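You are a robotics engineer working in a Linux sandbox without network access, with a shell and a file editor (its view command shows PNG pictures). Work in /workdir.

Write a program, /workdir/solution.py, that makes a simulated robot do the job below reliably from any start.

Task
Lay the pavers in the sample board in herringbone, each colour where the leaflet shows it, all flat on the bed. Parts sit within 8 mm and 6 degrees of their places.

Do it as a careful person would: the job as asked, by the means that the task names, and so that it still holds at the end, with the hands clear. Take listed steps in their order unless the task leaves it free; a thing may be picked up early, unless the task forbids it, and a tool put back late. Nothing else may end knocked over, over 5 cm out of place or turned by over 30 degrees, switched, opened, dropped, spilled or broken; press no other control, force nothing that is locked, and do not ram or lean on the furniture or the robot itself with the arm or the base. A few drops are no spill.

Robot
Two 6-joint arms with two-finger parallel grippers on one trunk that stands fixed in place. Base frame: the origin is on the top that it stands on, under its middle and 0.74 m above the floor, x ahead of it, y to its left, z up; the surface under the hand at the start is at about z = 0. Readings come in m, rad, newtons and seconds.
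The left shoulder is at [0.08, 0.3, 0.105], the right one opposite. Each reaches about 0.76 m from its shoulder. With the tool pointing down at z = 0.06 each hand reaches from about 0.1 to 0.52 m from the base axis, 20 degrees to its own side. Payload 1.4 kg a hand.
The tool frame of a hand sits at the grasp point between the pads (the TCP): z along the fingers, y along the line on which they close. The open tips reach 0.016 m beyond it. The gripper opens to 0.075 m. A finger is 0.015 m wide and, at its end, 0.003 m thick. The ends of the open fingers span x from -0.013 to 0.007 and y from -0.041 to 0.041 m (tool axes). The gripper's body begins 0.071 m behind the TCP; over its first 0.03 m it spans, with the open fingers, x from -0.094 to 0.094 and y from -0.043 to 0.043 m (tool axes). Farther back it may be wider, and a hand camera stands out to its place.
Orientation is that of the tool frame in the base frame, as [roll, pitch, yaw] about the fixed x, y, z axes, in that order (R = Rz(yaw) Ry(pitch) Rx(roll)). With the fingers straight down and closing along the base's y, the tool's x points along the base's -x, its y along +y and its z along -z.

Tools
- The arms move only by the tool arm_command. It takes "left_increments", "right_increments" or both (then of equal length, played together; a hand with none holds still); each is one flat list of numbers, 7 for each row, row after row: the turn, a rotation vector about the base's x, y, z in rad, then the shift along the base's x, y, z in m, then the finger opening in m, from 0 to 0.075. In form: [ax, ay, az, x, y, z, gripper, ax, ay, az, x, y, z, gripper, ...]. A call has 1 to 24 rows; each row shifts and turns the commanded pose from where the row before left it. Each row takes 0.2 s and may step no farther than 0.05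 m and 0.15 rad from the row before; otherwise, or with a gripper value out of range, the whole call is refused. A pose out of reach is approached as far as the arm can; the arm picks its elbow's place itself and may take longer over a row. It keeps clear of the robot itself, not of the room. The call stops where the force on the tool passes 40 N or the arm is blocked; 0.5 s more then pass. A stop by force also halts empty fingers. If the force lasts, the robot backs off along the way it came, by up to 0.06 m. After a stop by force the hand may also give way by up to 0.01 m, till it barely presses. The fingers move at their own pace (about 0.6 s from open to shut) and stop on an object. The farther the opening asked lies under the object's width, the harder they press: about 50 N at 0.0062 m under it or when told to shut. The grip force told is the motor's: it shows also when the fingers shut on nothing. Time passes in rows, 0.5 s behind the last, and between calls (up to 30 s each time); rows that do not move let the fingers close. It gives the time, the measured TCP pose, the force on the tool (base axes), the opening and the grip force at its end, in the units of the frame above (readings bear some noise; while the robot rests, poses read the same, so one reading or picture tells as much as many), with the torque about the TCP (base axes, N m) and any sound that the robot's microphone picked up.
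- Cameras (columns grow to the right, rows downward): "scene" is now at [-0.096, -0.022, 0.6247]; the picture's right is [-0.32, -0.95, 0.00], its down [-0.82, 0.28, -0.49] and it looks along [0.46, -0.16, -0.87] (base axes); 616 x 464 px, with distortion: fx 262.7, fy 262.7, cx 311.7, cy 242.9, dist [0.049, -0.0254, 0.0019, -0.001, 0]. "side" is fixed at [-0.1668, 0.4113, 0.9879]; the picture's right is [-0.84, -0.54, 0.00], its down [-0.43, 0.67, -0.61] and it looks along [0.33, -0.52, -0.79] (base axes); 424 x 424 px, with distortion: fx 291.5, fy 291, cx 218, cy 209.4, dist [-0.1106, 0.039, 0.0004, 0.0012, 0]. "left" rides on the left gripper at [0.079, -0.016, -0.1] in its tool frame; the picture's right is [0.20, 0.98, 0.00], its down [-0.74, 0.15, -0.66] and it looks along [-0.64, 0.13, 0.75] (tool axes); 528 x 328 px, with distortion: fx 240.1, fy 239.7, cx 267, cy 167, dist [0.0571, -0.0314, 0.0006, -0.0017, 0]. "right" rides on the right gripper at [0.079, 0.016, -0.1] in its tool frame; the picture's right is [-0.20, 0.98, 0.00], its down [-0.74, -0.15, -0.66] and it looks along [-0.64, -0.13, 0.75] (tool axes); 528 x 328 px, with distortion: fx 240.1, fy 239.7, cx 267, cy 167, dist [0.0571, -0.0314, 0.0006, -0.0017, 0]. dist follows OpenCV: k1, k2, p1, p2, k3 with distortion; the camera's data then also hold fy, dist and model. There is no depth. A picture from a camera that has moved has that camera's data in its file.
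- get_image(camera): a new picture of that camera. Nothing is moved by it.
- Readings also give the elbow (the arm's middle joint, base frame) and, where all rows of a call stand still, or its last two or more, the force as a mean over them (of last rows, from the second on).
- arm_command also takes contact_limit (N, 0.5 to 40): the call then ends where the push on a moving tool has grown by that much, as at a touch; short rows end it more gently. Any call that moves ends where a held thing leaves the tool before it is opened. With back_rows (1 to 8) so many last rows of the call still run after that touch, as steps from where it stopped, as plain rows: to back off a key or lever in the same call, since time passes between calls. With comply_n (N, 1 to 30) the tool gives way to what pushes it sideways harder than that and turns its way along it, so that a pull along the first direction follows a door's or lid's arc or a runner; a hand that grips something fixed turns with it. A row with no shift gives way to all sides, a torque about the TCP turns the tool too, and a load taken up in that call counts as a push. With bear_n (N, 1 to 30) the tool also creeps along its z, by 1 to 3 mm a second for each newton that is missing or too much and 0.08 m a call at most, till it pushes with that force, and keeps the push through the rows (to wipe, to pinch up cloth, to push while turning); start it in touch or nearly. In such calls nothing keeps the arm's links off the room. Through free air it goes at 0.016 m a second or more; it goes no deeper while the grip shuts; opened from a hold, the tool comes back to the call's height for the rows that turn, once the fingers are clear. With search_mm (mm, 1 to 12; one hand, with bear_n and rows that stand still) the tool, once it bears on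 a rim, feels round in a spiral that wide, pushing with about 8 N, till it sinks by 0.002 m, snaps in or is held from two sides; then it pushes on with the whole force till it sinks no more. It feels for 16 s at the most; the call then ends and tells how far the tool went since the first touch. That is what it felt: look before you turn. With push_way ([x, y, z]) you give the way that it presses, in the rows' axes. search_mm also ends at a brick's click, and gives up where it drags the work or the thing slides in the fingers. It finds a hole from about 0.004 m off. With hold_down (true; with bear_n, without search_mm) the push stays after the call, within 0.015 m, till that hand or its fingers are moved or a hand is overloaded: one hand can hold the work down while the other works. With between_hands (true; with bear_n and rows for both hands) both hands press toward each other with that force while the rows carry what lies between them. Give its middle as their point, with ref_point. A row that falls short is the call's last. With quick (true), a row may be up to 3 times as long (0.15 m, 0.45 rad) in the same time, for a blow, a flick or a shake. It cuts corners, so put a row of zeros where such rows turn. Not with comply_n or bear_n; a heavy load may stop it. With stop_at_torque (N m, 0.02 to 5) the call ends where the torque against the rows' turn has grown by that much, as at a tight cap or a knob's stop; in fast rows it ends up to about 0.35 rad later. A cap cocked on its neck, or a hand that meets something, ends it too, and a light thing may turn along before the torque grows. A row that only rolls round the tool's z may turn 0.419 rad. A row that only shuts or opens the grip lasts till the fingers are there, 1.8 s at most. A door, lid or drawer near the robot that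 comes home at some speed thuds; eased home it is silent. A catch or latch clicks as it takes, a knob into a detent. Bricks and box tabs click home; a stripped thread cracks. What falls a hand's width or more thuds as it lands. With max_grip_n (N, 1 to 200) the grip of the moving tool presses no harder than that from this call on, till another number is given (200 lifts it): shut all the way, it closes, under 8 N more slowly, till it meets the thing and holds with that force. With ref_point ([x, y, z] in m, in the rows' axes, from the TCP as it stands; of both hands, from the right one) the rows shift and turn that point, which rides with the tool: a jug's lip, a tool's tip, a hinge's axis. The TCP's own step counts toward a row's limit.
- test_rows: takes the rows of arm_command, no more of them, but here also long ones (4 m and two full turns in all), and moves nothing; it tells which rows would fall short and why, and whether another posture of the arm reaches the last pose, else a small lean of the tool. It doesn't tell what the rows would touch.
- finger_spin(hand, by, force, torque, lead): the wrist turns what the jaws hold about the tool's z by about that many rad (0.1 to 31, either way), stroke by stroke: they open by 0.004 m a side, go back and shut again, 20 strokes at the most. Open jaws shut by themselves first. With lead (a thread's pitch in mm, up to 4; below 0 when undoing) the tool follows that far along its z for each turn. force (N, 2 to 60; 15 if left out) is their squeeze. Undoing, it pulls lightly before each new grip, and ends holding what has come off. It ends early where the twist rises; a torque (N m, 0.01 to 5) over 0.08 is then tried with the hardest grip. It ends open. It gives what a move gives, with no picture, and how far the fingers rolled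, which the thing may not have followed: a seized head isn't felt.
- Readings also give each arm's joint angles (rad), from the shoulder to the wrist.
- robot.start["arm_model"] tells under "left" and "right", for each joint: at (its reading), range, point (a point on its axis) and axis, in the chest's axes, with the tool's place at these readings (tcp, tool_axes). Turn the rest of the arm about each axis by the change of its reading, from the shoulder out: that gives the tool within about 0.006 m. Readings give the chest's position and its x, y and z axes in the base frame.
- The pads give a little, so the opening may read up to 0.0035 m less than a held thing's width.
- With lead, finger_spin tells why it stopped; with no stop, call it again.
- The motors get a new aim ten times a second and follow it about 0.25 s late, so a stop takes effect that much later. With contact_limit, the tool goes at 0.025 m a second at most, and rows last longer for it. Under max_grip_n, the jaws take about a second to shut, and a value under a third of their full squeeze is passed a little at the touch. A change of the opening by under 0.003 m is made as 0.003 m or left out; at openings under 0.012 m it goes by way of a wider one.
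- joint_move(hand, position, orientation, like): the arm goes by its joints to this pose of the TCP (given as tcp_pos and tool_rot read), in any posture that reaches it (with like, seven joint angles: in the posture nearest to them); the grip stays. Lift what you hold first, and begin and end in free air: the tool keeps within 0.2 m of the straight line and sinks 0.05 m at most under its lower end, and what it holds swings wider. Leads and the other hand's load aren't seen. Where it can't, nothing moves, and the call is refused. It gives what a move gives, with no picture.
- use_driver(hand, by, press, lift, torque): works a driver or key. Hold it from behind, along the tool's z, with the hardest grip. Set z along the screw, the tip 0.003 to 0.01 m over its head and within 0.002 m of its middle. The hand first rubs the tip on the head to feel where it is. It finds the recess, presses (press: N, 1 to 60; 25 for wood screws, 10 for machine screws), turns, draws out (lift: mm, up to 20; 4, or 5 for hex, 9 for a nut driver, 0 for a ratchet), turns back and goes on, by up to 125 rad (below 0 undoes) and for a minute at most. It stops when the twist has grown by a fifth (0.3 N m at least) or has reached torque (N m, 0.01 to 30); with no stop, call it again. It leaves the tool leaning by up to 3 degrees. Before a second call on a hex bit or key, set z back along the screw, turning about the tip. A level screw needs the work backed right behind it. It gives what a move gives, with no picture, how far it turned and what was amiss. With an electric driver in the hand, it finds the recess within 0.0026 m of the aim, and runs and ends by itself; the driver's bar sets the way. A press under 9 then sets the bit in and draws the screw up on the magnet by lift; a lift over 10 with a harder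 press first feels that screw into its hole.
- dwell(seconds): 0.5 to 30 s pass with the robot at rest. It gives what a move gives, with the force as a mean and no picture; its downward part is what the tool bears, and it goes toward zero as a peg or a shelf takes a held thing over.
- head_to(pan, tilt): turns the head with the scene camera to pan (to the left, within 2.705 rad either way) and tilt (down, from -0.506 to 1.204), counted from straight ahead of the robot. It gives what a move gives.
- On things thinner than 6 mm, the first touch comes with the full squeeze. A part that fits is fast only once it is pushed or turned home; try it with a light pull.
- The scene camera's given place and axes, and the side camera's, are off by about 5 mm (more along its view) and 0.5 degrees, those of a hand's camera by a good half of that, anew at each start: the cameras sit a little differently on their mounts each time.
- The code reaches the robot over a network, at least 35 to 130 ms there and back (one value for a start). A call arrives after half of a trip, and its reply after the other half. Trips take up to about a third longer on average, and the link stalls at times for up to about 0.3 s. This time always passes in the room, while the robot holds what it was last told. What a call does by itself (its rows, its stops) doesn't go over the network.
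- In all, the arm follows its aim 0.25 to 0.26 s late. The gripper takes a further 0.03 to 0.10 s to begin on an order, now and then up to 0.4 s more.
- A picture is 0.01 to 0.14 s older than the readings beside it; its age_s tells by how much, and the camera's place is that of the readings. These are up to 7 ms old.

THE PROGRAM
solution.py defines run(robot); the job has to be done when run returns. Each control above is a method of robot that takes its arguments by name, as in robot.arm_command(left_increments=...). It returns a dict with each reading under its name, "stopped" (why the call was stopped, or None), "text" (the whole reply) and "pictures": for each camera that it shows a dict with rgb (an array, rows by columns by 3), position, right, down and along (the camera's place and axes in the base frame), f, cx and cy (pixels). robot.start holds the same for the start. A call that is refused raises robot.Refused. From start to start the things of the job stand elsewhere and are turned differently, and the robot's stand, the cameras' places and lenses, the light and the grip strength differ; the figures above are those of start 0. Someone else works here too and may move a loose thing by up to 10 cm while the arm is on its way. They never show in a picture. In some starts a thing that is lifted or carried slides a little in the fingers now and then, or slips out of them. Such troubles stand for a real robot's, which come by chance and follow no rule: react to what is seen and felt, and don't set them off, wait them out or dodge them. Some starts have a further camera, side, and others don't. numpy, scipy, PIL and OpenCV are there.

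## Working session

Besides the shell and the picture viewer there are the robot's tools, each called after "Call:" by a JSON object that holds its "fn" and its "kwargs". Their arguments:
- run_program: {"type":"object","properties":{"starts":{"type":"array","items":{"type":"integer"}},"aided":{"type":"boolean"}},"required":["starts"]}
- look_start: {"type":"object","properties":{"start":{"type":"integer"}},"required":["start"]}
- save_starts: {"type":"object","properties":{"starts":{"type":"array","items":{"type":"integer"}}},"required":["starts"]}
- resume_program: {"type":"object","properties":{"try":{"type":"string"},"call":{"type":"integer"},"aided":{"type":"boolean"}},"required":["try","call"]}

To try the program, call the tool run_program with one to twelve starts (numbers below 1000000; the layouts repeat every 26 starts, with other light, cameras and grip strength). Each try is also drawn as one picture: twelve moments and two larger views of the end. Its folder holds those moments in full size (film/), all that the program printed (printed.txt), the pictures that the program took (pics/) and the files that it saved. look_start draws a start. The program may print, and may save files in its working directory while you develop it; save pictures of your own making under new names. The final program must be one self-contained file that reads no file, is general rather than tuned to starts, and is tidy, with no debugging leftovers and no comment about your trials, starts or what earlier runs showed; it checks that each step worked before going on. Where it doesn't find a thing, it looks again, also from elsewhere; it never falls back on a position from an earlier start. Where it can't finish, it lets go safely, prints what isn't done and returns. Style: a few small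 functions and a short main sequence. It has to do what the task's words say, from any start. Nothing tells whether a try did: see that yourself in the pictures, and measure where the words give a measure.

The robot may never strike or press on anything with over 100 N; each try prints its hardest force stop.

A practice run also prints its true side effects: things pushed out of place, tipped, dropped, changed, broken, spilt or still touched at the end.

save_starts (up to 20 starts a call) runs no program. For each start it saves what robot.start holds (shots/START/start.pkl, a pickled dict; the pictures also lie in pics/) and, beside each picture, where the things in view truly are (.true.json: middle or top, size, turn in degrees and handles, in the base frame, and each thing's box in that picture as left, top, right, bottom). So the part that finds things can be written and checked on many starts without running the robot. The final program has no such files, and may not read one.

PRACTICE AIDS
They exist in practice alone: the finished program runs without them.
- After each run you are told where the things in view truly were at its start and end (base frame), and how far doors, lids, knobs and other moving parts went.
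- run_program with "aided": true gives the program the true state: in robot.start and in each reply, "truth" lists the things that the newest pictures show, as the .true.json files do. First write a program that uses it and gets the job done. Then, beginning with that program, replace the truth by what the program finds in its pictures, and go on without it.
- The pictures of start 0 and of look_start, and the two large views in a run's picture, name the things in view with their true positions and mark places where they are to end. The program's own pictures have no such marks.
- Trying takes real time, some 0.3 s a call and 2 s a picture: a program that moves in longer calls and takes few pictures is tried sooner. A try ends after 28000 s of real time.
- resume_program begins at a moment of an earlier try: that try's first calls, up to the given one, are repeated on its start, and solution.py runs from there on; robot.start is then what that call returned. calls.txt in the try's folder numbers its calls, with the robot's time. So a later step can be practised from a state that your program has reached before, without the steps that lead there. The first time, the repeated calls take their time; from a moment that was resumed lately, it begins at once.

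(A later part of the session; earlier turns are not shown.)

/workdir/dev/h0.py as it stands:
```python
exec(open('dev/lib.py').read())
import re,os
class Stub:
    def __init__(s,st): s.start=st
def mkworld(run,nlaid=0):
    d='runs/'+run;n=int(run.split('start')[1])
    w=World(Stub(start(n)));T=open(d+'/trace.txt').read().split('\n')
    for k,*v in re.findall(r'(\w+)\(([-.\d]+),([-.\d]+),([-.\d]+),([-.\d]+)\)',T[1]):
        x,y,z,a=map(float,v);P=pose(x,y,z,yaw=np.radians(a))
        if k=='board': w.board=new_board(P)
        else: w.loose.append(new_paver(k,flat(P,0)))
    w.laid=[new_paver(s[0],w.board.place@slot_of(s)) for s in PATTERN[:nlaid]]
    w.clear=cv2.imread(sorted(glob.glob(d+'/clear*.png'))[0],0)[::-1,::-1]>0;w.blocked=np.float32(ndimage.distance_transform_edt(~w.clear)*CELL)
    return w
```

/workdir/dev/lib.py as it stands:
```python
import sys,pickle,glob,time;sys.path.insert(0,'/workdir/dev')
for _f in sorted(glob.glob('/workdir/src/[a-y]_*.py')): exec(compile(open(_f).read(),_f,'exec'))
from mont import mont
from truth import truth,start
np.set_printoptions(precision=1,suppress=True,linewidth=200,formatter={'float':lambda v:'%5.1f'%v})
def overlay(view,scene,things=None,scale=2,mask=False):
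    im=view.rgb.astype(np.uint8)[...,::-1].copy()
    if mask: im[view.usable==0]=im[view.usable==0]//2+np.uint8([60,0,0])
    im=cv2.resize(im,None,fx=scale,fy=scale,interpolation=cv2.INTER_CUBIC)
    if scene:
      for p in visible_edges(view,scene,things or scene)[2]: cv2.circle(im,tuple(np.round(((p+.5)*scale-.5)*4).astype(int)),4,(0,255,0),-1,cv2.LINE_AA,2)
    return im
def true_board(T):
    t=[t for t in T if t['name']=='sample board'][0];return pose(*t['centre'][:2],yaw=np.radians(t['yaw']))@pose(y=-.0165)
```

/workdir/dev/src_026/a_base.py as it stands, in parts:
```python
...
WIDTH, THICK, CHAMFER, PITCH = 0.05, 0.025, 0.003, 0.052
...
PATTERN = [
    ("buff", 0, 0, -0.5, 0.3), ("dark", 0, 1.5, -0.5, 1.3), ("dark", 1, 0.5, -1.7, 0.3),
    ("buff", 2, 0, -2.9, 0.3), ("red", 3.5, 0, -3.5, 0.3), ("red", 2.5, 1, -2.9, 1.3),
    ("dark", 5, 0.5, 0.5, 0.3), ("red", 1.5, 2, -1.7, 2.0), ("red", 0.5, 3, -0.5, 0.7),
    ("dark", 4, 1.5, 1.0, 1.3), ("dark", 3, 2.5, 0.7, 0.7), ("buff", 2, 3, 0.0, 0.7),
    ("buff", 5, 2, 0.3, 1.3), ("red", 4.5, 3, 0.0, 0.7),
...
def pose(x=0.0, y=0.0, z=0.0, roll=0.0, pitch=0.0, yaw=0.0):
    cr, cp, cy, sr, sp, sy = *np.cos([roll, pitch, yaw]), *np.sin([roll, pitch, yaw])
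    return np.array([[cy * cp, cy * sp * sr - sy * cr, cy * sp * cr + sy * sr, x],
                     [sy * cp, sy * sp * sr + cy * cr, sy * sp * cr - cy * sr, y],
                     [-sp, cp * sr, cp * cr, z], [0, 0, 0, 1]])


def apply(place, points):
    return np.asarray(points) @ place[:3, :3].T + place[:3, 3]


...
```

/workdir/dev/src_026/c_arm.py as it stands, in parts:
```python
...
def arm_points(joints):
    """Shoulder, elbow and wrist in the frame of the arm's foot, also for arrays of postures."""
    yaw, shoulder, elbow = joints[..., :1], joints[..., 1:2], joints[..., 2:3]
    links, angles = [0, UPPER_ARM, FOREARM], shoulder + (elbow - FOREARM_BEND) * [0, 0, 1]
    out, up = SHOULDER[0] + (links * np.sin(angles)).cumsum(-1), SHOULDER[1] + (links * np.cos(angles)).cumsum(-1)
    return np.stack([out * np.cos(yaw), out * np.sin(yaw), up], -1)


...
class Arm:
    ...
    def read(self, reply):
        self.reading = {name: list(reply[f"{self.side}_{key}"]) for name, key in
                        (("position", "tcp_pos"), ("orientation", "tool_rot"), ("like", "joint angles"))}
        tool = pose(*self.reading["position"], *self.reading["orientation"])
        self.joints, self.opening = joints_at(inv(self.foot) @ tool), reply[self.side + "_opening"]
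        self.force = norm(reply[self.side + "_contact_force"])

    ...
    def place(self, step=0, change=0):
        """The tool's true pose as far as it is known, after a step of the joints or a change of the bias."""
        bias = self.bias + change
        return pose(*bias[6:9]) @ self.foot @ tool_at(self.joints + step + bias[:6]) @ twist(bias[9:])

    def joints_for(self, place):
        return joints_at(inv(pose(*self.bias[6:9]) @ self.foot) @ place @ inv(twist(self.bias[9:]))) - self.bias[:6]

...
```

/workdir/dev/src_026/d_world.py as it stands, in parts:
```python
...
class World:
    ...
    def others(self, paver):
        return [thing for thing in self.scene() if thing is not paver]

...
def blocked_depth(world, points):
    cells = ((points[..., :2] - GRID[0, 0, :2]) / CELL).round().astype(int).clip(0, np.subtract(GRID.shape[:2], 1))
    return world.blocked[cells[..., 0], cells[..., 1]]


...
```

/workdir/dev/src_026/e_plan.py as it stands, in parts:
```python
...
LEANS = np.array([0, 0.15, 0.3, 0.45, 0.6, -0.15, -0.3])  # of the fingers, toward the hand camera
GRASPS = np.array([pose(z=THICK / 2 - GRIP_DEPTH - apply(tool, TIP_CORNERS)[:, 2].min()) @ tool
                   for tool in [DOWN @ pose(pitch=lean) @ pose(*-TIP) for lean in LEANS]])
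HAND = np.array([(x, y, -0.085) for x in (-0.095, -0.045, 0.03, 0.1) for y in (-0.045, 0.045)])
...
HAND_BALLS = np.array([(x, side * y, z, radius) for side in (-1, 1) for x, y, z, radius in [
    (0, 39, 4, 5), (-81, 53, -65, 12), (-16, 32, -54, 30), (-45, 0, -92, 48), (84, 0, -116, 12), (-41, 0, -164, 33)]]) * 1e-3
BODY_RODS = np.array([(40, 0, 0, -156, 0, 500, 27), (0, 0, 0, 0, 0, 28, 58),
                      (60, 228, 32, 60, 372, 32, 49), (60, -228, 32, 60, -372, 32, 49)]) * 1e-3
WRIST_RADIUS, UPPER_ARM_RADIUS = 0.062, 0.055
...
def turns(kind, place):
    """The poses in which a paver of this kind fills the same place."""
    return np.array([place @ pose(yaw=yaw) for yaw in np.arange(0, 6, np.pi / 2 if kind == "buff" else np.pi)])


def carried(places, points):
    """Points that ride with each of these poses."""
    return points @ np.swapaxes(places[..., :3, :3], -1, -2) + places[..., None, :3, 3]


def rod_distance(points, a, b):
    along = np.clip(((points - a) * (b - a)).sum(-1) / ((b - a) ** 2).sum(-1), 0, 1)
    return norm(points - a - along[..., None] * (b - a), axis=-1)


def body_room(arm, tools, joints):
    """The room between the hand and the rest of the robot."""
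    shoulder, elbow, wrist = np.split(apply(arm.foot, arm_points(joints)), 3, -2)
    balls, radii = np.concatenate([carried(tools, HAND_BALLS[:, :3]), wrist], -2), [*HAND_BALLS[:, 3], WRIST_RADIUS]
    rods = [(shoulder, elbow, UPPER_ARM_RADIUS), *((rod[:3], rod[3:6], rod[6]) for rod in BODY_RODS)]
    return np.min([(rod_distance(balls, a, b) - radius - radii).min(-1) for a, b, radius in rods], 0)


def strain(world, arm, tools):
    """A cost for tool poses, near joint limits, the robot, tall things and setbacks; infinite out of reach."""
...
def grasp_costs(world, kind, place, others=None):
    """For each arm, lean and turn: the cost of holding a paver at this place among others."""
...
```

```bash
cd /workdir && cat > dev/p1.py <<'E'
exec(open('dev/h0.py').read())
L=pickle.load(open('runs/027_start102/log.pkl','rb'))
start=lambda n:L[0][2]
w=mkworld('027_start102',13)
p=[p for p in w.loose if abs(p.place[0,3])<.02][0];w.loose=[p]
np.set_printoptions(formatter={'float':lambda v:'%6.2f'%v})
for x,y in ((-.006,-.101),(-.004,-.104),(-.001,-.111)):
    p.place=pose(x,y,THICK/2,yaw=np.radians(155))
    print(x,y);c=grasp_costs(w,'red',p.place,w.others(p))
    for a,arm in enumerate(w.arms):
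        print(arm.side,c[a].T)
        tools=turns('red',p.place)@GRASPS[:,None]
        print(' room',(body_room(arm,tools,arm.joints_for(tools))*1e3).T)
        print(' blocked',(blocked_depth(w,carried(tools,HAND)).max(-1)*1e3).T)
E
python dev/p1.py; grep -E 'picked hold' runs/027_start102/trace.txt | cut -c1-200 | tail -5
```

```text
-0.006 -0.101
left [[  2.81    inf    inf    inf    inf   2.57   3.48]
 [  2.12   2.16    inf    inf    inf   2.30   2.47]]
 room [[ -3.29 -17.98 -21.31 -12.72 -13.23   3.52  -0.34]
 [  2.39   3.34  -9.08 -19.37 -25.80   1.49   0.66]]
 blocked [[  0.00   0.00   0.00   0.00   0.00   0.00   0.00]
 [  0.00   0.00   0.00   0.00   0.00   0.00   0.00]]
right [[  2.81    inf    inf    inf    inf   2.50   3.18]
 [   inf    inf    inf    inf    inf    inf    inf]]
 room [[ -3.29 -24.20 -27.76 -11.18 -13.23   3.52  -0.34]
 [  2.39   3.34  -9.08 -19.37 -25.80   1.49   0.66]]
 blocked [[  0.00   0.00   0.00   0.00   0.00   0.00   0.00]
 [  0.00   0.00   0.00   0.00   0.00   0.00   0.00]]
-0.004 -0.104
left [[  2.39    inf    inf    inf    inf   2.51   3.22]
 [  1.77   2.31    inf    inf    inf   1.94   2.11]]
 room [[  0.07 -15.16 -19.57 -12.21 -12.15   5.97   1.10]
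 [  5.64   2.24 -11.07 -21.35 -27.74   4.71   3.85]]
 blocked [[  0.00   0.00   0.00   0.00   0.00   0.00   0.00]
 [  0.00   0.00   0.00   0.00   0.00   0.00   0.00]]
right [[  2.39    inf    inf    inf    inf   2.42   2.90]
 [   inf    inf    inf    inf    inf    inf    inf]]
 room [[  0.07 -21.47 -26.69 -11.74 -12.15   5.97   1.10]
 [  5.64   2.24 -11.07 -21.35 -27.74   4.71   3.85]]
 blocked [[  0.00   0.00   0.00   0.00   0.00   0.00   0.00]
 [  0.00   0.00   0.00   0.00   0.00   0.00   0.00]]
-0.001 -0.111
left [[  1.69    inf    inf    inf    inf   2.13   2.53]
 [  1.15   2.87    inf    inf    inf   1.24   1.42]]
 room [[  6.47  -8.36 -14.45  -9.35  -8.36   9.91   6.00]
 [ 12.31  -1.85 -15.22 -25.59 -32.03  12.08  10.85]]
 blocked [[  0.00   0.00   0.00   0.00   0.00   0.00   0.00]
 [  0.00   0.00   0.00   0.00   0.00   0.00   0.00]]
right [[  1.69    inf    inf    inf    inf   2.01   2.19]
 [   inf    inf    inf    inf    inf    inf    inf]]
 room [[  6.47 -14.74 -22.60 -10.95  -8.36   9.91   6.00]
 [ 12.31  -1.85 -15.22 -25.59 -32.03  12.08  10.85]]
 blocked [[  0.00   0.00   0.00   0.00   0.00   0.00   0.00]
 [  0.00   0.00   0.00   0.00   0.00   0.00   0.00]]
 480  601.8 picked hold [  0.2   0.3   2.0  -0.2  17.2  -0.3] tips [  1.7   1.6  -2.9] bias [ -0.1   0.3   0.5   1.8   0.1  -0.3] [  6.0   1.7   0.0]
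 549  694.5 picked hold [  0.0  -0.5   5.2  -1.6  -2.5   0.3] tips [ -1.3  -2.5   5.1] bias [  1.0  -1.3   0.0  -0.5  -5.1  -0.5] [ -1.0   9.9  -9.1]
 583  745.9 picked hold [ -0.1   0.4   1.4  -0.2   0.1   0.0] tips [  1.7   1.6  -2.9] bias [  0.0   0.0   0.6   1.3  -0.3  -0.2] [  5.0   0.0   0.1]
 627  799.6 picked hold [  0.9   1.0   5.7  -0.8 -16.0   0.7] tips [  1.7   1.6  -2.9] bias [ -0.0   0.0   0.7   1.4   0.0  -0.2] [  5.1   0.1   0.9]
 700  894.7 picked hold [  0.4   0.6   4.9   0.3  32.4  -0.2] tips [  1.7   1.6  -2.9] bias [  0.2   0.5   0.7   1.8   0.4  -0.6] [  6.0  -1.4   0.9]
```

View /workdir/runs/027_start102/clear0058.png

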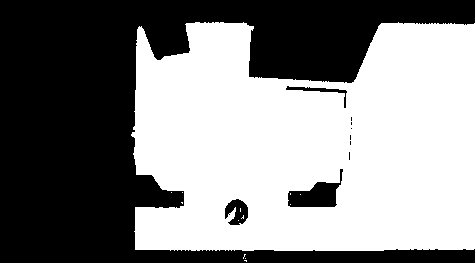

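```bash
cd /workdir && cat > dev/p2.py <<'E'
exec(open('dev/h0.py').read())
L=pickle.load(open('runs/027_start102/log.pkl','rb'))
start=lambda n:L[0][2]
w=mkworld('027_start102',13)
p=[p for p in w.loose if abs(p.place[0,3])<.02][0];w.loose=[p]
np.set_printoptions(formatter={'float':lambda v:'%6.1f'%v})
p.place=pose(-.006,-.101,THICK/2,yaw=np.radians(155))
print(LEANS*10)
for arm in w.arms:
  for t,T in enumerate(turns('red',p.place)):
    for off in (-.03,-.015,0,.015,.03):
        tools=T@pose(x=off)@GRASPS
        print(arm.side,t,'%5.0f'%(off*1e3),'room',body_room(arm,tools,arm.joints_for(tools))*1e3,'cost',strain(w,arm,tools))
arm=w.arms[0];tools=turns('red',p.place)[1]@GRASPS[0];joints=arm.joints_for(tools)
shoulder, elbow, wrist = np.split(apply(arm.foot, arm_points(joints)), 3, -2)
balls, radii = np.concatenate([carried(tools, HAND_BALLS[:, :3]), wrist], -2), [*HAND_BALLS[:, 3], WRIST_RADIUS]
rods = [(shoulder, elbow, UPPER_ARM_RADIUS), *((rod[:3], rod[3:6], rod[6]) for rod in BODY_RODS)]
print(np.array([(rod_distance(balls, a, b) - radius - radii) for a, b, radius in rods])*1e3)
E
python dev/p2.py
```

```text
[   0.0    1.5    3.0    4.5    6.0   -1.5   -3.0]
left 0   -30 room [   4.1   -3.8  -17.4  -20.1  -12.6    1.0    4.9] cost [   2.6    2.9    inf    inf    inf    2.8    inf]
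left 0   -15 room [   3.9  -11.8  -20.7  -17.7  -14.4    1.8   -0.2] cost [   2.1    inf    inf    inf    inf    3.0    3.0]
left 0     0 room [  -3.3  -18.0  -21.3  -12.7  -13.2    3.5   -0.3] cost [   2.8    inf    inf    inf    inf    2.5    3.3]
left 0    15 room [ -11.7  -21.7  -19.0   -8.7   -9.1   -2.1   -1.4] cost [   inf    inf    inf    inf    inf    2.7    2.9]
left 0    30 room [ -18.3  -22.7  -14.0   -7.8   -7.9   -6.9   -6.5] cost [   inf    inf    inf    inf    inf    inf    inf]
left 1   -30 room [  -7.7   -7.5   -7.2   -6.9  -12.9   -7.8   -7.9] cost [   inf    inf    inf    inf    inf    inf    inf]
left 1   -15 room [  -4.3   -3.7   -3.1  -14.3  -21.6   -4.9   -5.4] cost [   2.9    2.9    3.0    inf    inf    3.0    inf]
left 1     0 room [   2.4    3.3   -9.1  -19.4  -25.8    1.5    0.7] cost [   2.1    2.1    inf    inf    inf    2.2    2.3]
left 1    15 room [  11.6    0.5  -11.1  -19.3  -23.9   10.4    8.9] cost [   1.2    2.5    inf    inf    inf    1.3    1.5]
left 1    30 room [  10.8    0.3   -8.6  -14.2  -16.6   21.1   16.7] cost [   1.3    2.6    inf    inf    inf    0.5    0.8]
right 0   -30 room [   4.1  -10.3  -29.0  -28.0  -12.6    1.0    4.9] cost [   2.6    inf    inf    inf    inf    2.5    1.9]
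right 0   -15 room [   3.9  -18.4  -30.2  -20.6  -14.4    1.8   -0.2] cost [   2.1    inf    inf    inf    inf    2.8    2.6]
right 0     0 room [  -3.3  -24.2  -27.8  -11.2  -13.2    3.5   -0.3] cost [   2.8    inf    inf    inf    inf    2.4    3.0]
right 0    15 room [ -11.7  -27.1  -22.1   -8.7   -9.1   -2.1   -1.4] cost [   inf    inf    inf    inf    inf    2.7    2.7]
right 0    30 room [ -18.3  -26.6  -14.0   -7.8   -7.9   -6.9   -6.5] cost [   inf    inf    inf    inf    inf    inf    inf]
right 1   -30 room [  -7.7   -7.5   -7.2   -6.9  -12.9   -7.8  -20.6] cost [   inf    inf    inf    inf    inf    inf    inf]
right 1   -15 room [  -4.3   -3.7   -3.1  -14.3  -21.6   -4.9  -10.6] cost [   inf    inf    inf    inf    inf    inf    inf]
right 1     0 room [   2.4    3.3   -9.1  -19.4  -25.8    1.5    0.7] cost [   inf    inf    inf    inf    inf    inf    inf]
right 1    15 room [  11.6    0.5  -11.1  -19.3  -23.9   10.4    8.9] cost [   inf    2.8    inf    inf    inf    inf    inf]
right 1    30 room [  10.8    0.3   -8.6  -14.2  -16.6   21.1   16.7] cost [   inf    2.6    inf    inf    inf    inf    inf]
[[ 332.5  316.5  271.4  213.7  223.4  188.7  270.3  240.3  221.1  213.7  223.4  188.7  135.2]
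 [ 112.6  147.3   79.5   50.1   50.7   72.3   35.7   78.3   21.9   50.1   50.7   72.3   60.8]
 [  74.7  129.1   59.2   49.3   88.6  114.5    2.4   70.3   10.1   49.3   88.6  114.5  151.7]
 [ 319.2  354.6  294.6  262.7  284.5  300.8  243.3  260.8  233.8  262.7  284.5  300.8  310.7]
 [  71.3   18.6   46.1   46.8  184.8  116.5  117.2   96.5   84.7   46.8  184.8  116.5  152.6]]
```

```bash
cd /workdir && f(){ awk -v a=$2 -v b=$3 '$1>=a && $1<=b' runs/$1/trace.txt | grep -v 'align held' | cut -c1-200; echo; }; f 027_start100 246 266; f 027_start107 676 692; f 027_start105 760 792; f 027_start101 366 384
```

```text
 246  311.6   align cam [ -0.2   0.2   0.1  -0.0   0.0   0.0] 0.92 0.00 0.00 0.00 0.80 sd [  0.4   0.2   0.2   0.1   0.1   0.1]
 246  311.6 lower 41 err [  0.7   1.8  41.8  -3.4   0.8   0.0] miss 1.1 aim [ 52.9  76.0] lag [3, 1, -16, 8, -19, 3]
 247  313.6   go True tip [448.9  53.2  55.6] err [  1.4  -2.6   6.6] F [-1.0, 0.7, -2.3]
 248  313.6   align cam [ -0.4  -0.1  -0.3   0.0  -0.1  -0.0] 0.92 0.00 0.00 0.00 0.77 sd [  0.4   0.2   0.2   0.1   0.1   0.1]
 248  313.6 lower 34 err [  2.8   1.1  40.5  -3.6   1.1   0.0] miss 2.6 aim [ 50.5  76.0] lag [4, 16, -17, 10, 4, -13]
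 249  315.7   go True tip [449.6  55.5  47.0] err [  2.1  -0.2  -0.4] F [-1.6, 1.3, -1.3]
 250  315.7 slid [ -0.2  -0.7]
 250  315.7   align cam [  0.1  -0.2   0.2   0.0  -0.1  -0.0] 0.92 0.00 0.00 0.00 0.87 sd [  0.4   0.2   0.2   0.1   0.1   0.1]
 250  315.7 lower 32 err [ -0.0   1.6  31.2  -4.5   0.9   0.1] miss 0.7 aim [ 50.6  76.0] lag [3, 12, -14, 9, 3, -13]
 251  317.5   go True tip [449.3  56.1  41.8] err [ -0.5   0.5   0.7] F [-3.5, 0.5, -3.1]
 252  317.5   align cam [  0.2   0.2   0.2  -0.0   0.0  -0.0] 0.92 0.00 0.00 0.00 0.88 sd [  0.5   0.2   0.2   0.1   0.1   0.1]
 252  317.5 lower 25 err [ -0.8  -0.6  25.8  -5.0   1.2  -0.3] miss 2.1 aim [ 50.6  78.2] lag [3, 16, -26, 8, 4, -9]
 253  319.1   go True tip [449.6  56.0  36.8] err [ -0.1   0.5  -1.4] F [-4.5, 1.9, -2.8]
 254  319.1   align cam [  0.3  -0.1   0.2   0.0  -0.0   0.0] 0.92 0.00 0.00 0.00 0.85 sd [  0.5   0.2   0.2   0.1   0.1   0.1]
 254  319.1 lower 23 err [ -0.8  -0.6  20.8  -5.5   1.5  -0.2] miss 2.1 aim [ 50.6  78.2] lag [4, 13, -31, 6, 2, 5]
 256  323.5   go True tip [449.8  56.3  33.6] err [  0.0   0.8   0.8] F [4.2, -2.5, -2.3]
 257  323.5   align cam [  0.0   0.5   0.0   0.1   0.0   0.1] 0.92 0.00 0.00 0.00 0.89 sd [  0.7   0.2   0.4   0.1   0.2   0.1]
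 257  323.5 lower 17 err [ -0.8   0.3  17.9  -2.1  -0.5  -0.1] miss 0.8 aim [ 50.7  78.2] lag [3, -49, 11, -18, 5, 4]
 258  325.2 !! left hand  row 1 (row 1: the arm can't take that pose from this posture; short by 0.0 m and 0.052 rad)
 259  327.0 !! left hand  row 6 (row 6: joint 4 at its end (1 is at the shoulder); short by 0.008 m and 0.0 rad)
 262  329.8   align cam [ -0.4   1.8   0.8   0.2  -0.0   0.1] 0.91 0.00 0.00 0.00 0.90 0.90 sd [  0.6   0.3   0.3   0.1   0.2   0.1]
 264  334.2   go True tip [450.3  59.3  41.2] err [ -0.5   1.8   3.4] F [4.1, -2.4, 2.1]
 265  334.2   align cam [ -0.7  -1.0  -0.0  -0.0   0.1   0.1] 0.91 0.00 0.00 0.00 0.90 0.86 sd [  0.4   0.2   0.2   0.1   0.1   0.1]
 265  334.2   feel [450.9  57.5  33.0] at [449.4  58.7  36.8] [4.1, -2.4, 2.1]

 676  866.2   go True tip [245.8  67.8  42.1] err [ -1.3  -0.4  -2.2] F [-1.7, 0.2, 4.0]
 677  866.2   align cam [  0.1   0.2  -0.2   0.0   0.0  -0.1] 0.79 0.00 0.14 0.42 0.00 0.87 0.80 0.80 0.77 0.19 0.75 0.61 0.27 sd [  0.1   0.2   0.2   0.1   0.1   0.1]
 677  866.2 lower 29 err [  1.6   0.2  26.9  -0.6  -1.5   0.2] miss 2.0 aim [129.1 -25.5] lag [-10, 22, 4, -19, -2, 16]
 678  867.9   go True tip [245.8  67.9  42.2] err [ -1.5  -0.5   0.7] F [-2.1, -0.1, 4.4]
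 679  867.9   align cam [  0.0   0.1  -0.1   0.0   0.0   0.0] 0.80 0.00 0.08 0.27 0.00 0.87 0.80 0.77 0.72 0.18 0.46 0.50 0.28 sd [  0.1   0.2   0.2   0.1   0.1   0.1]
 679  867.9 lower 26 err [  1.7   0.4  26.9  -0.7  -1.8   0.4] miss 2.2 aim [129.0 -25.7] lag [-12, 25, 2, -22, -7, 12]
 680  869.5   go True tip [245.9  67.9  42.2] err [ -1.5  -0.5   0.9] F [-3.0, -0.7, 5.2]
 681  869.5   align cam [  0.1   0.2  -0.1  -0.0   0.0  -0.0] 0.82 0.00 0.00 0.17 0.00 0.90 0.83 0.80 0.65 0.39 0.75 0.64 0.26 sd [  0.1   0.2   0.2   0.1   0.1   0.1]
 681  869.5 lower 26 err [  1.8   0.3  26.9  -0.8  -2.2   0.3] miss 2.4 aim [128.8 -25.7] lag [-13, 27, 5, -29, -14, 11]
 682  871.7   go True tip [245.7  68.5  42.1] err [ -1.6   0.2   1.1] F [-3.3, -1.7, 2.9]
 683  871.7   align cam [ -0.1  -0.0   0.1  -0.0   0.0  -0.1] 0.82 0.05 0.22 0.34 0.00 0.91 0.85 0.85 0.72 0.35 0.65 0.56 0.35 sd [  0.1   0.2   0.2   0.1   0.1   0.1]
 683  871.7 lower 26 err [  1.5  -0.1  26.6   0.0  -0.4   0.4] miss 1.8 aim [128.9 -25.6] lag [-3, 28, 6, -33, -45, -3]
 684  873.3   go True tip [245.8  68.6  41.9] err [ -0.2   1.1   0.9] F [-1.2, -0.6, 4.3]
 685  873.3   align cam [ -0.1  -0.2  -0.2   0.0   0.0  -0.1] 0.82 0.14 0.29 0.31 0.00 0.89 0.81 0.86 0.76 0.26 0.73 0.63 0.36 sd [  0.1   0.2   0.2   0.1   0.1   0.1]
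 685  873.3 lower 25 err [  0.2  -1.0  26.6   0.0  -0.3   0.5] miss 1.2 aim [130.2 -24.7] lag [-4, 29, 9, -31, -47, -9]
 686  875.6 !! right hand row 1 (row 1: the arm can't take that pose from this posture; short by 0.0 m and 0.052 rad)
 690  879.7   align cam [ -1.5  -0.1   2.0   0.4  -0.0   0.3] 0.80 0.90 0.28 0.77 0.18 0.83 0.72 0.74 0.81 0.79 0.58 0.74 0.72 0.85 sd [  0.1   0.4   0.2   0.1   0.1   0.1]

 760 1045.7   align cam [ -0.1  -0.2   0.2   0.0  -0.0   0.1] 0.79 0.32 0.29 0.74 0.00 0.85 0.91 0.77 0.67 0.27 0.64 0.86 0.17 sd [  0.1   0.3   0.2   0.1   0.1   0.1]
 760 1045.7 lower 44 err [ -1.3  -0.4  44.2   0.2  -0.0  -0.0] miss 1.3 aim [132.1 -27.3] lag [8, -2, 9, -7, -21, -28]
 761 1047.5   go True tip [236.3 -190.5  56.8] err [ -0.8   0.4  -0.2] F [0.5, 0.0, 0.6]
 762 1047.5   align cam [ -0.0  -0.4  -0.0  -0.0  -0.0  -0.0] 0.80 0.42 0.37 0.82 0.00 0.84 0.78 0.77 0.67 0.34 0.55 0.88 0.30 sd [  0.1   0.3   0.2   0.1   0.1   0.1]
 762 1047.5 lower 41 err [  0.8   0.0  40.8   0.3  -0.3  -0.1] miss 1.0 aim [132.1 -27.5] lag [5, -3, 9, -10, -20, -21]
 763 1049.7   go True tip [239.9 -192.3  52.8] err [  0.0   0.7   2.2] F [-0.7, 0.4, -0.6]
 764 1049.7   align cam [  0.5   1.3  -0.2  -0.1   0.0  -0.1] 0.77 0.20 0.38 0.72 0.00 0.90 0.81 0.70 0.67 0.45 0.46 0.83 0.27 sd [  0.1   0.2   0.2   0.1   0.1   0.1]
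 764 1049.7 lower 35 err [  0.6  -2.0  36.8   0.2   0.2   0.0] miss 2.0 aim [129.3 -25.5] lag [-6, -1, 17, -18, -18, 2]
 765 1051.9   go True tip [240.6 -193.8  46.7] err [  0.8  -0.7   0.2] F [-0.8, 1.3, -0.1]
 766 1051.9   align cam [  0.0   0.0  -0.1  -0.0   0.0  -0.1] 0.77 0.38 0.23 0.36 0.00 0.85 0.91 0.82 0.70 0.19 0.64 0.83 0.09 sd [  0.1   0.3   0.2   0.1   0.1   0.1]
 766 1051.9 lower 31 err [ -0.8   0.7  30.9   0.4   0.3   0.0] miss 0.8 aim [129.3 -25.4] lag [-1, -2, 18, -17, -18, -3]
 767 1054.1   go True tip [238.4 -193.3  41.0] err [ -0.5   0.4   0.0] F [0.5, -0.4, 5.2]
 768 1054.1   align cam [ -0.6  -1.1   0.4   0.0  -0.1   0.1] 0.79 0.18 0.22 0.35 0.00 0.82 0.90 0.89 0.73 0.11 0.55 0.90 0.26 sd [  0.1   0.2   0.2   0.1   0.1   0.1]
 768 1054.1 lower 25 err [ -0.1   0.7  24.9   0.5   0.0  -0.1] miss 0.9 aim [130.2 -24.7] lag [5, -7, 22, -22, -18, -22]
 773 1059.6   align cam [  0.5   0.1  -0.6   0.3  -0.1   0.1] 0.81 0.77 0.40 0.81 0.53 0.71 0.79 0.84 0.73 0.56 0.41 0.88 0.51 0.36 sd [  0.1   0.4   0.2   0.1   0.1   0.1]
 773 1059.6 laid False 2.0,-0.1,4.8 | 1.7,-2.3,1.1 | 2.1,-0.5,0.1 | 0.2,-0.5,0.0 | -1.0,1.7,0.0 | 2.6,0.4,-0.1 | -2.0,0.7,0.9 | 4.0,1.4,0.6 | 0.5,-0.8,-0.7 | -0.2,1.3,0.1 | 2.0,2.4,0.2 | 0.7,0.4,0.3 m
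 773 1059.6 !! not seated
 777 1063.5   align cam [ -0.5  -0.2  -0.1   0.1  -0.1  -0.0] 0.81 0.76 0.40 0.75 0.84 0.73 0.77 0.68 0.77 0.57 0.36 0.88 0.52 sd [  0.1   0.4   0.2   0.1   0.1   0.1]
 778 1063.5 fallen 0.46 buff(0.239,-0.197,0.031,5) tilt 8  0
 778 1063.5 fallen 0.46 buff(0.239,-0.197,0.031,5) tilt 8  0
 778 1063.5 fallen 0.30 buff(0.231,-0.190,0.038,82) tilt 90  0
 778 1063.5 fallen 0.28 buff(0.228,-0.193,0.039,-101) tilt 90  0
 778 1063.5 fallen 0.61 buff(0.238,-0.194,0.029,-3) tilt 11  0
 780 1079.7   go True tip [205.3 -192.9 101.0] err [  0.6  -1.1   1.5] F [1.3, 0.7, 0.5]
 781 1079.7   align cam [  0.8  -0.0  -0.0  -0.0   0.1   0.1] 0.71 0.67 0.34 0.80 0.78 0.63 0.70 0.65 0.78 0.67 0.38 0.91 0.51 sd [  0.2   0.5   0.3   0.2   0.1   0.1]
 782 1079.7 fallen 0.54 buff(0.238,-0.195,0.031,0) tilt 5  0
 782 1079.7 fallen 0.54 buff(0.238,-0.195,0.031,0) tilt 5  0
 782 1079.7 fallen 0.42 buff(0.226,-0.192,0.040,82) tilt 90  0
 782 1079.7 fallen 0.39 buff(0.224,-0.192,0.040,-97) tilt 90  0
 782 1079.7 fallen 0.45 buff(0.225,-0.190,0.050,-9) tilt 23  0
 783 1079.7   align cam [  0.3  -0.4   0.3   0.0   0.1   0.0] 0.59 0.65 0.41 0.80 0.86 0.55 0.65 0.75 0.61 0.63 0.49 0.66 0.34 0.51 sd [  0.2   0.4   0.2   0.1   0.1   0.1]
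 786 1101.6   go True tip [233.4 -192.1  40.7] err [ -4.5   1.6   3.8] F [-2.7, 0.4, 6.6]
 787 1101.6   align cam [ -0.5   1.8  -0.8  -0.3  -0.1  -0.4] 0.83 0.00 0.00 0.28 0.00 0.58 0.37 0.79 0.87 0.00 0.92 0.88 0.00 0.83 sd [  0.1   0.3   0.2   0.1   0.1   0.1]
 787 1101.6   feel [237.9 -193.8  33.0] at [233.7 -190.2  37.3] [-2.7, 0.4, 6.6]
 789 1105.0 tamp True 0.3 [-2.7, 0.4, 6.6] 
 789 1105.0 laid True 2.3,0.1,4.6 | 1.6,-2.3,1.0 | 2.1,-0.6,0.1 | 0.1,-1.0,-0.0 | -0.7,1.5,-0.1 | 2.4,0.4,-0.2 | -2.2,0.6,0.9 | 3.5,1.7,0.6 | 1.3,-0.9,-0.6 | -0.9,1.5,0.5 | 0.8,2.1,-0.1 | 0.4,0.4,0.4 
 789 1105.0 !! recover True
 789 1105.0 ==== FILL 14 ('red', 4.5, 3, 0.0, 0.7)
 792 1111.7   test []

 367  463.6   align cam [ -7.2  -0.1  -1.0   0.1  -1.5  -0.2] 0.89 sd [  8.3   8.3   0.5   1.1   0.5   2.2]
 369  467.0   go True tip [319.2 275.0  34.9] err [ -0.3  -0.1   0.4] F [0.2, 0.5, 0.3]
 370  467.0   align cam [ -0.2   0.5  -0.3  -0.2  -0.2  -0.0] 0.89 sd [  1.0   1.1   0.4   0.7   0.3   1.0]
 371  468.8   go True tip [319.5 275.5  14.9] err [  0.0   0.4   0.4] F [0.4, -0.3, 1.1]
 372  468.8   align cam [  0.3  -0.0   0.0  -0.0  -0.1   0.0] 0.89 sd [  0.8   0.8   0.3   0.5   0.2   0.8]
 374  472.6 !! STOP  the held thing left the tool; the commanded pose is now the
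 378  476.4   align cam [  0.0  -0.0   0.0  -0.0  -0.0   0.0] 0.00 0.00 0.00 0.00 0.00 0.00 0.00 0.00 sd [  2.6   2.5   2.3   0.7   0.5   0.9]
 379  476.4 fallen 0.88 red(0.323,0.278,0.013,47) tilt 0  0
 379  476.4 !! recover True
 380  476.4   test []
 381  476.4   test []
 381  476.4 pick left red(0.323,0.278,0.013,47) lean -0.00 q [  1.4   8.6 118.1  54.5  -1.3  45.8]
```

```bash
cd /workdir && cat > dev/own.py <<'E'
import sys,re,numpy as np
for r in sys.argv[1:]:
    l=[x for x in open(r+'/trace.txt') if ' laid True' in x][-1]
    v=np.array([[float(a) for a in m] for m in re.findall(r'(-?[\d.]+),(-?[\d.]+),(-?[\d.]+)',l)])
    d=np.hypot(v[:,0],v[:,1]);print(r[-16:],len(v),'dist %.1f (#%d)'%(d.max(),d.argmax()+1),'yaw %.1f (#%d)'%(abs(v[:,2]).max(),abs(v[:,2]).argmax()+1))
E
python dev/own.py runs/027_*; grep ' laid ' runs/027_start105/trace.txt | cut -c1-90;  awk '$1>=36 && $1<=135' runs/027_start105/trace.txt | grep -E 'lower|laid|FILL|pick|!!|feel|tamp' | cut -c1-180
```

```text
uns/027_start100 14 dist 3.5 (#5) yaw 0.7 (#5)
uns/027_start101 14 dist 5.1 (#8) yaw 1.4 (#1)
uns/027_start102 13 dist 4.6 (#3) yaw 1.8 (#2)
uns/027_start103 14 dist 2.4 (#1) yaw 1.6 (#1)
uns/027_start104 14 dist 2.6 (#3) yaw 1.1 (#3)
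uns/027_start105 14 dist 3.7 (#8) yaw 4.6 (#1)
uns/027_start106 14 dist 6.7 (#1) yaw 1.6 (#2)
uns/027_start107 14 dist 4.5 (#9) yaw 2.3 (#8)
uns/027_start108 14 dist 4.6 (#8) yaw 1.0 (#6)
uns/027_start109 14 dist 3.0 (#12) yaw 0.9 (#6)
uns/027_start110 14 dist 3.9 (#6) yaw 1.3 (#8)
uns/027_start111 14 dist 5.2 (#11) yaw 1.7 (#2)
  67  102.4 laid True 2.8,0.2,3.6 miss 4.9
 112  158.6 laid True 2.6,0.4,2.6 | 1.2,0.4,0.4 miss 2.1
 165  221.8 laid True 2.0,0.1,4.3 | 1.0,-1.2,1.6 | 3.2,-1.6,0.2 miss 5.0
 207  275.4 laid True 1.3,0.3,4.9 | 0.5,-1.2,1.6 | 3.1,-1.8,-0.5 | 2.2,0.3,0.1 miss 5.2
 249  326.7 laid True 1.4,-0.1,4.8 | 0.4,-1.7,1.7 | 3.0,-2.2,-0.3 | 2.4,-0.7,0.4 | 0.9,0.8
 290  375.3 laid True 1.1,0.6,4.9 | 0.2,-1.3,1.6 | 2.8,-1.2,0.8 | 2.0,0.8,0.2 | -0.0,1.4,-
 365  487.9 laid True 1.1,0.6,4.9 | 0.5,-2.2,1.6 | 4.2,-3.1,0.6 | 1.8,-0.3,0.4 | -1.4,-0.5
 420  562.3 laid True 1.2,0.2,4.9 | 1.7,-2.2,1.8 | 1.7,0.3,0.9 | 0.7,0.5,-0.2 | -1.3,1.3,-
 502  679.8 laid True 1.1,0.1,4.7 | 2.1,-1.7,1.4 | 1.6,-0.2,0.5 | 0.6,0.7,-0.3 | -1.3,1.3,
 546  738.4 laid True 0.9,0.0,4.6 | 2.0,-1.6,1.5 | 1.6,-0.5,0.4 | -0.3,1.0,-0.0 | -0.7,1.5
 619  839.1 laid True 0.9,0.0,4.6 | 1.3,-2.4,1.6 | 1.9,-0.0,-0.3 | -0.3,1.0,-0.0 | -0.7,1.
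 709  967.1 laid True 1.7,-0.3,4.7 | 1.5,-1.9,1.3 | 1.8,-0.2,0.1 | 0.2,-0.3,0.0 | -1.5,2.3
 773 1059.6 laid False 2.0,-0.1,4.8 | 1.7,-2.3,1.1 | 2.1,-0.5,0.1 | 0.2,-0.5,0.0 | -1.0,1.
 789 1105.0 laid True 2.3,0.1,4.6 | 1.6,-2.3,1.0 | 2.1,-0.6,0.1 | 0.1,-1.0,-0.0 | -0.7,1.5
 843 1182.8 laid True 2.3,0.1,4.6 | 1.6,-2.3,1.0 | 2.2,-0.6,0.1 | 0.2,-0.2,-0.2 | 0.8,1.8,
  39   65.3 picked hold [  0.3   0.6   1.5   0.1  -0.0   0.1] tips [  2.9   1.1   0.6] bias [  0.5   0.7   0.4   1.1   0.0  -0.1] [  4.9   2.5   2.4]
  46   77.8 lower 49 err [ -0.9  -1.5  49.2  -0.4  -0.6  -0.1] miss 1.6 aim [-128.0  76.0] lag [5, -39, 12, -11, 16, -3]
  48   79.9 lower 42 err [  0.9  -2.2  43.2  -0.2  -0.4  -0.0] miss 2.3 aim [-128.0  76.0] lag [2, -37, 12, -16, -2, -2]
  50   81.6 lower 41 err [ -0.4  -0.5  41.9   0.2   0.1   0.0] miss 0.5 aim [-128.0  76.0] lag [3, -36, 14, -15, -3, -3]
  52   83.7 lower 36 err [  0.1  -0.8  35.0   0.2   0.1   0.0] miss 0.8 aim [-128.0  76.0] lag [2, -35, 8, -10, -5, -3]
  54   85.6 lower 29 err [  0.3  -0.8  30.7   0.4   0.3   0.2] miss 0.8 aim [-128.0  76.0] lag [2, -32, 7, -13, -6, -3]
  56   87.7 lower 25 err [  0.0  -0.7  25.2   1.1   0.9   0.2] miss 0.5 aim [-130.2  78.2] lag [2, -34, 12, -15, -8, -7]
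  65   99.1   feel [491.7 -309.5  33.0] at [491.2 -308.8  36.4] [2.1, -1.6, 6.6]
  67  102.4 tamp True -0.6 [2.1, -1.6, 6.6] 
  67  102.4 laid True 2.8,0.2,3.6 miss 4.9
  67  102.4 ==== FILL 2 ('dark', 0, 1.5, -0.5, 1.3)
  69  102.4 pick right dark(0.135,-0.552,0.013,0) lean -0.00 q [-67.4   5.2 121.3  50.7  -0.2  67.0]
  82  120.3 picked hold [  0.0   0.5   2.3  -0.2   1.0  -0.4] tips [  3.0   1.1   0.5] bias [  0.0   0.2   1.1   2.0   0.9   0.6] [ 11.5   0.8   2.6]
  88  130.3 lower 47 err [ -5.8   0.8  52.1   1.0  -1.4  -0.4] miss 5.8 aim [-128.0  -2.3] lag [6, 17, -24, -1, 22, -7]
  90  132.8 lower 43 err [  1.3  -0.9  39.3   0.8  -3.1   0.1] miss 2.1 aim [-128.0  -2.3] lag [1, 9, 1, -3, 27, 11]
  92  134.5 lower 40 err [  0.1  -1.5  35.6   0.9  -3.0   0.3] miss 1.5 aim [-128.0  -2.0] lag [1, 3, -3, 1, 5, 7]
  94  136.2 lower 37 err [  0.3  -1.2  35.0   0.2  -3.2   0.4] miss 1.4 aim [-128.0  -1.4] lag [-8, 2, -2, -2, 27, 7]
  97  139.8 lower 36 err [ -0.4  -0.3  35.7  -0.2  -0.9   0.2] miss 0.4 aim [-128.0  -0.9] lag [-5, -49, 10, -15, 24, 7]
  99  141.9 lower 29 err [  0.1  -0.4  29.4  -0.2  -0.3   0.1] miss 0.5 aim [-128.0   1.3] lag [-8, -49, 9, -14, 23, 8]
 101  143.8 lower 24 err [ -0.1  -0.2  24.8  -0.3   0.4   0.0] miss 0.3 aim [-130.2   1.3] lag [-8, -47, 10, -15, 22, 9]
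 110  155.1   feel [495.3 -231.8  33.0] at [496.8 -231.9  34.5] [1.2, -0.3, 4.3]
 112  158.6 tamp True -2.5 [1.2, -0.3, 4.3] 
 112  158.6 laid True 2.6,0.4,2.6 | 1.2,0.4,0.4 miss 2.1
 112  158.6 ==== FILL 3 ('dark', 1, 0.5, -1.7, 0.3)
 114  158.6 pick right dark(0.266,-0.667,0.013,-30) lean -0.00 q [-59.7  44.5  63.8  69.0  -0.3  29.3]
 129  178.3 picked hold [ -0.5   0.5   2.2  -0.1   2.7  -0.3] tips [  3.0   1.1   0.5] bias [  0.2  -0.1   0.9   2.3   0.6   0.3] [ 14.0   0.2   0.1]
```

```bash
cd /workdir && cat > dev/own2.py <<'E'
import sys,re,numpy as np
exec(open('src/a_base.py').read())
off=np.array([s[3:] for s in PATTERN]);first=[];last=[]
for r in sys.argv[1:]:
    V=[np.array([[float(a) for a in m] for m in re.findall(r'(-?[\d.]+),(-?[\d.]+),(-?[\d.]+)',l)]) for l in open(r+'/trace.txt') if ' laid True' in l]
    if len(V)<14: continue
    first.append([v[-1] for v in V]);last.append(V[-1])
first,last=np.array(first),np.array(last);first[...,:2]-=off
np.set_printoptions(formatter={'float':lambda v:'%5.1f'%v},linewidth=200)
print(len(first),'runs; step: first err vs aim mean/sd/max | final vs nominal mean/sd/max')
for k in range(14):
    f,l=first[:,k],last[:,k]
    print('%2d %-4s'%(k+1,PATTERN[k][0]),f.mean(0),f.std(0),abs(f).max(0),'|',l.mean(0),l.std(0),abs(l).max(0),'%.1f'%np.hypot(l[:,0],l[:,1]).max())
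print(np.sort(np.hypot(last[...,0],last[...,1]).max(1)));print(np.sort(abs(last[...,2]).max(1)))
E
python dev/own2.py runs/021_* runs/022_* runs/027_*;  grep ' laid ' runs/027_start106/trace.txt | cut -c1-100
```

```text
34 runs; step: first err vs aim mean/sd/max | final vs nominal mean/sd/max
 1 buff [  1.9  -0.8  -0.1] [  1.6   1.3   1.3] [  6.3   4.6   3.6] | [  0.4   0.4   0.0] [  1.3   1.8   1.2] [  4.3   6.5   4.6] 6.7
 2 dark [  0.7  -0.6  -0.3] [  0.7   2.0   0.6] [  2.1   5.2   1.5] | [ -0.5   0.9  -0.1] [  1.2   1.9   0.7] [  3.3   4.6   1.7] 4.7
 3 dark [  1.9  -0.8   0.0] [  1.2   1.2   0.6] [  4.9   2.9   2.4] | [ -0.1  -0.1   0.3] [  1.4   1.7   0.6] [  2.6   6.0   2.1] 6.0
 4 buff [  2.2  -0.4  -0.0] [  1.4   1.1   0.4] [  5.2   4.4   0.9] | [ -1.0   0.4  -0.0] [  1.5   1.3   0.5] [  3.4   2.7   1.4] 3.7
 5 red  [  2.4  -0.0  -0.1] [  1.7   0.6   0.4] [  6.9   1.6   0.9] | [ -2.2   0.8   0.1] [  2.2   0.6   0.5] [  6.5   1.9   2.0] 6.7
 6 red  [  3.3  -0.8  -0.1] [  1.5   0.9   0.3] [  6.2   3.4   0.6] | [ -0.6   1.2  -0.3] [  2.1   1.1   0.7] [  5.1   4.4   1.9] 5.3
 7 dark [ -0.7  -0.2   0.2] [  0.6   0.8   0.4] [  2.4   2.3   1.5] | [ -0.1   0.8   0.4] [  1.2   1.2   0.5] [  2.6   2.8   1.7] 3.0
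 8 red  [  0.8  -2.2  -0.0] [  1.3   1.2   0.3] [  6.1   4.9   0.7] | [ -1.7   1.6  -0.5] [  1.5   1.5   0.8] [  3.8   4.3   2.3] 5.1
 9 red  [  1.5  -1.3  -0.3] [  1.1   1.1   0.5] [  3.2   5.6   1.4] | [  0.9   0.1  -0.3] [  1.6   1.4   0.4] [  3.7   3.8   1.3] 4.5
10 dark [ -0.3  -0.2   0.0] [  0.8   0.7   0.3] [  1.8   2.2   0.6] | [ -0.1   1.5   0.5] [  1.1   1.0   0.7] [  2.6   3.5   2.5] 3.7
11 dark [ -0.1   0.5   0.0] [  0.8   0.8   0.4] [  2.0   3.0   1.2] | [  0.2   0.4   0.2] [  1.4   1.0   0.7] [  5.2   2.7   2.5] 5.2
12 buff [  1.0   0.3   0.1] [  1.3   0.9   0.3] [  3.6   2.5   1.0] | [  1.0   1.0   0.1] [  1.4   1.0   0.4] [  3.6   3.7   1.0] 4.3
13 buff [ -1.2  -1.2   0.1] [  1.1   1.3   0.4] [  3.5   3.8   0.8] | [ -0.9   0.7   0.1] [  1.6   1.3   0.5] [  3.2   3.2   1.6] 4.3
14 red  [ -0.5  -0.5   0.2] [  1.2   1.3   0.5] [  3.2   2.6   1.5] | [ -0.5   0.2   0.2] [  1.2   1.3   0.5] [  3.2   2.8   1.5] 3.4
[  2.4   2.6   3.0   3.0   3.0   3.1   3.5   3.5   3.7   3.7   3.7   3.7   3.7   3.7   3.8   3.9   4.3   4.4   4.5   4.6   4.7   4.7   5.1   5.1   5.2   5.4   5.4   5.4   5.9   5.9   6.0   6.4   6.7
   6.7]
[  0.7   0.7   0.7   0.9   0.9   1.0   1.1   1.1   1.2   1.3   1.3   1.3   1.3   1.4   1.4   1.5   1.5   1.6   1.6   1.6   1.7   1.7   1.7   1.8   1.9   2.0   2.1   2.3   2.4   2.5   2.5   2.6   2.6
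   4.6]
  70  101.5 laid True 5.2,-2.5,-0.2 miss 5.7
 116  161.9 laid True 3.4,-5.6,-0.2 | -0.6,-3.8,-0.3 miss 5.3
 164  218.9 laid True 2.0,-7.3,0.1 | -2.2,-5.3,-0.3 | 1.2,-2.3,0.0 miss 2.9
 214  280.1 laid True 2.0,-7.3,0.1 | -2.5,-5.9,-0.1 | 0.7,-3.1,0.5 | -0.6,0.5,0.2 miss 2.4
 258  335.5 laid True 2.1,-7.4,0.1 | -2.5,-5.9,-0.1 | 1.3,-3.6,0.5 | 0.4,-0.4,0.3 | -1.0,-0.2,0.2 mi
 332  446.9 laid True 2.1,-7.4,0.1 | -2.5,-5.9,-0.1 | 2.4,-3.3,0.6 | 0.9,0.0,0.1 | 0.3,0.2,-0.3 | 2.
 377  500.4 laid True 2.1,-7.4,0.1 | -2.5,-5.9,-0.1 | 2.4,-3.2,0.6 | 1.0,0.5,0.2 | -0.8,0.2,-0.3 | 2
 481  659.2 laid True 2.1,-7.4,0.1 | -1.3,-6.6,-0.0 | 2.1,-2.3,0.2 | 1.2,0.3,0.2 | -0.8,0.2,-0.2 | 2
 562  766.8 laid True 1.5,-6.8,0.5 | -1.6,-4.0,-0.3 | 1.1,-1.1,0.3 | 0.2,-0.2,0.1 | -0.8,0.2,-0.2 | 
 606  821.6 laid True 1.3,-6.8,0.5 | -1.6,-4.0,-0.3 | 1.5,0.7,-0.1 | -0.4,1.9,0.4 | -0.2,2.8,-0.4 | 
 710  963.5 laid True 1.7,-6.5,0.7 | -2.4,-2.0,-1.6 | 1.5,0.2,0.1 | -0.0,1.8,0.3 | 0.4,2.2,-0.5 | 2.
 792 1082.3 laid True 1.7,-6.5,0.7 | -2.4,-2.0,-1.6 | 2.1,0.9,-0.4 | 1.1,2.7,0.2 | -0.4,1.0,0.4 | 2.
 848 1148.8 laid True 1.7,-6.5,0.7 | -2.4,-2.0,-1.6 | 2.1,0.9,-0.4 | 1.1,2.7,0.2 | -0.1,1.1,0.3 | 2.
 924 1251.1 laid True 1.7,-6.5,0.7 | -2.4,-2.0,-1.6 | 2.1,0.9,-0.4 | 1.1,2.7,0.2 | 0.3,1.3,0.4 | 2.1
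```

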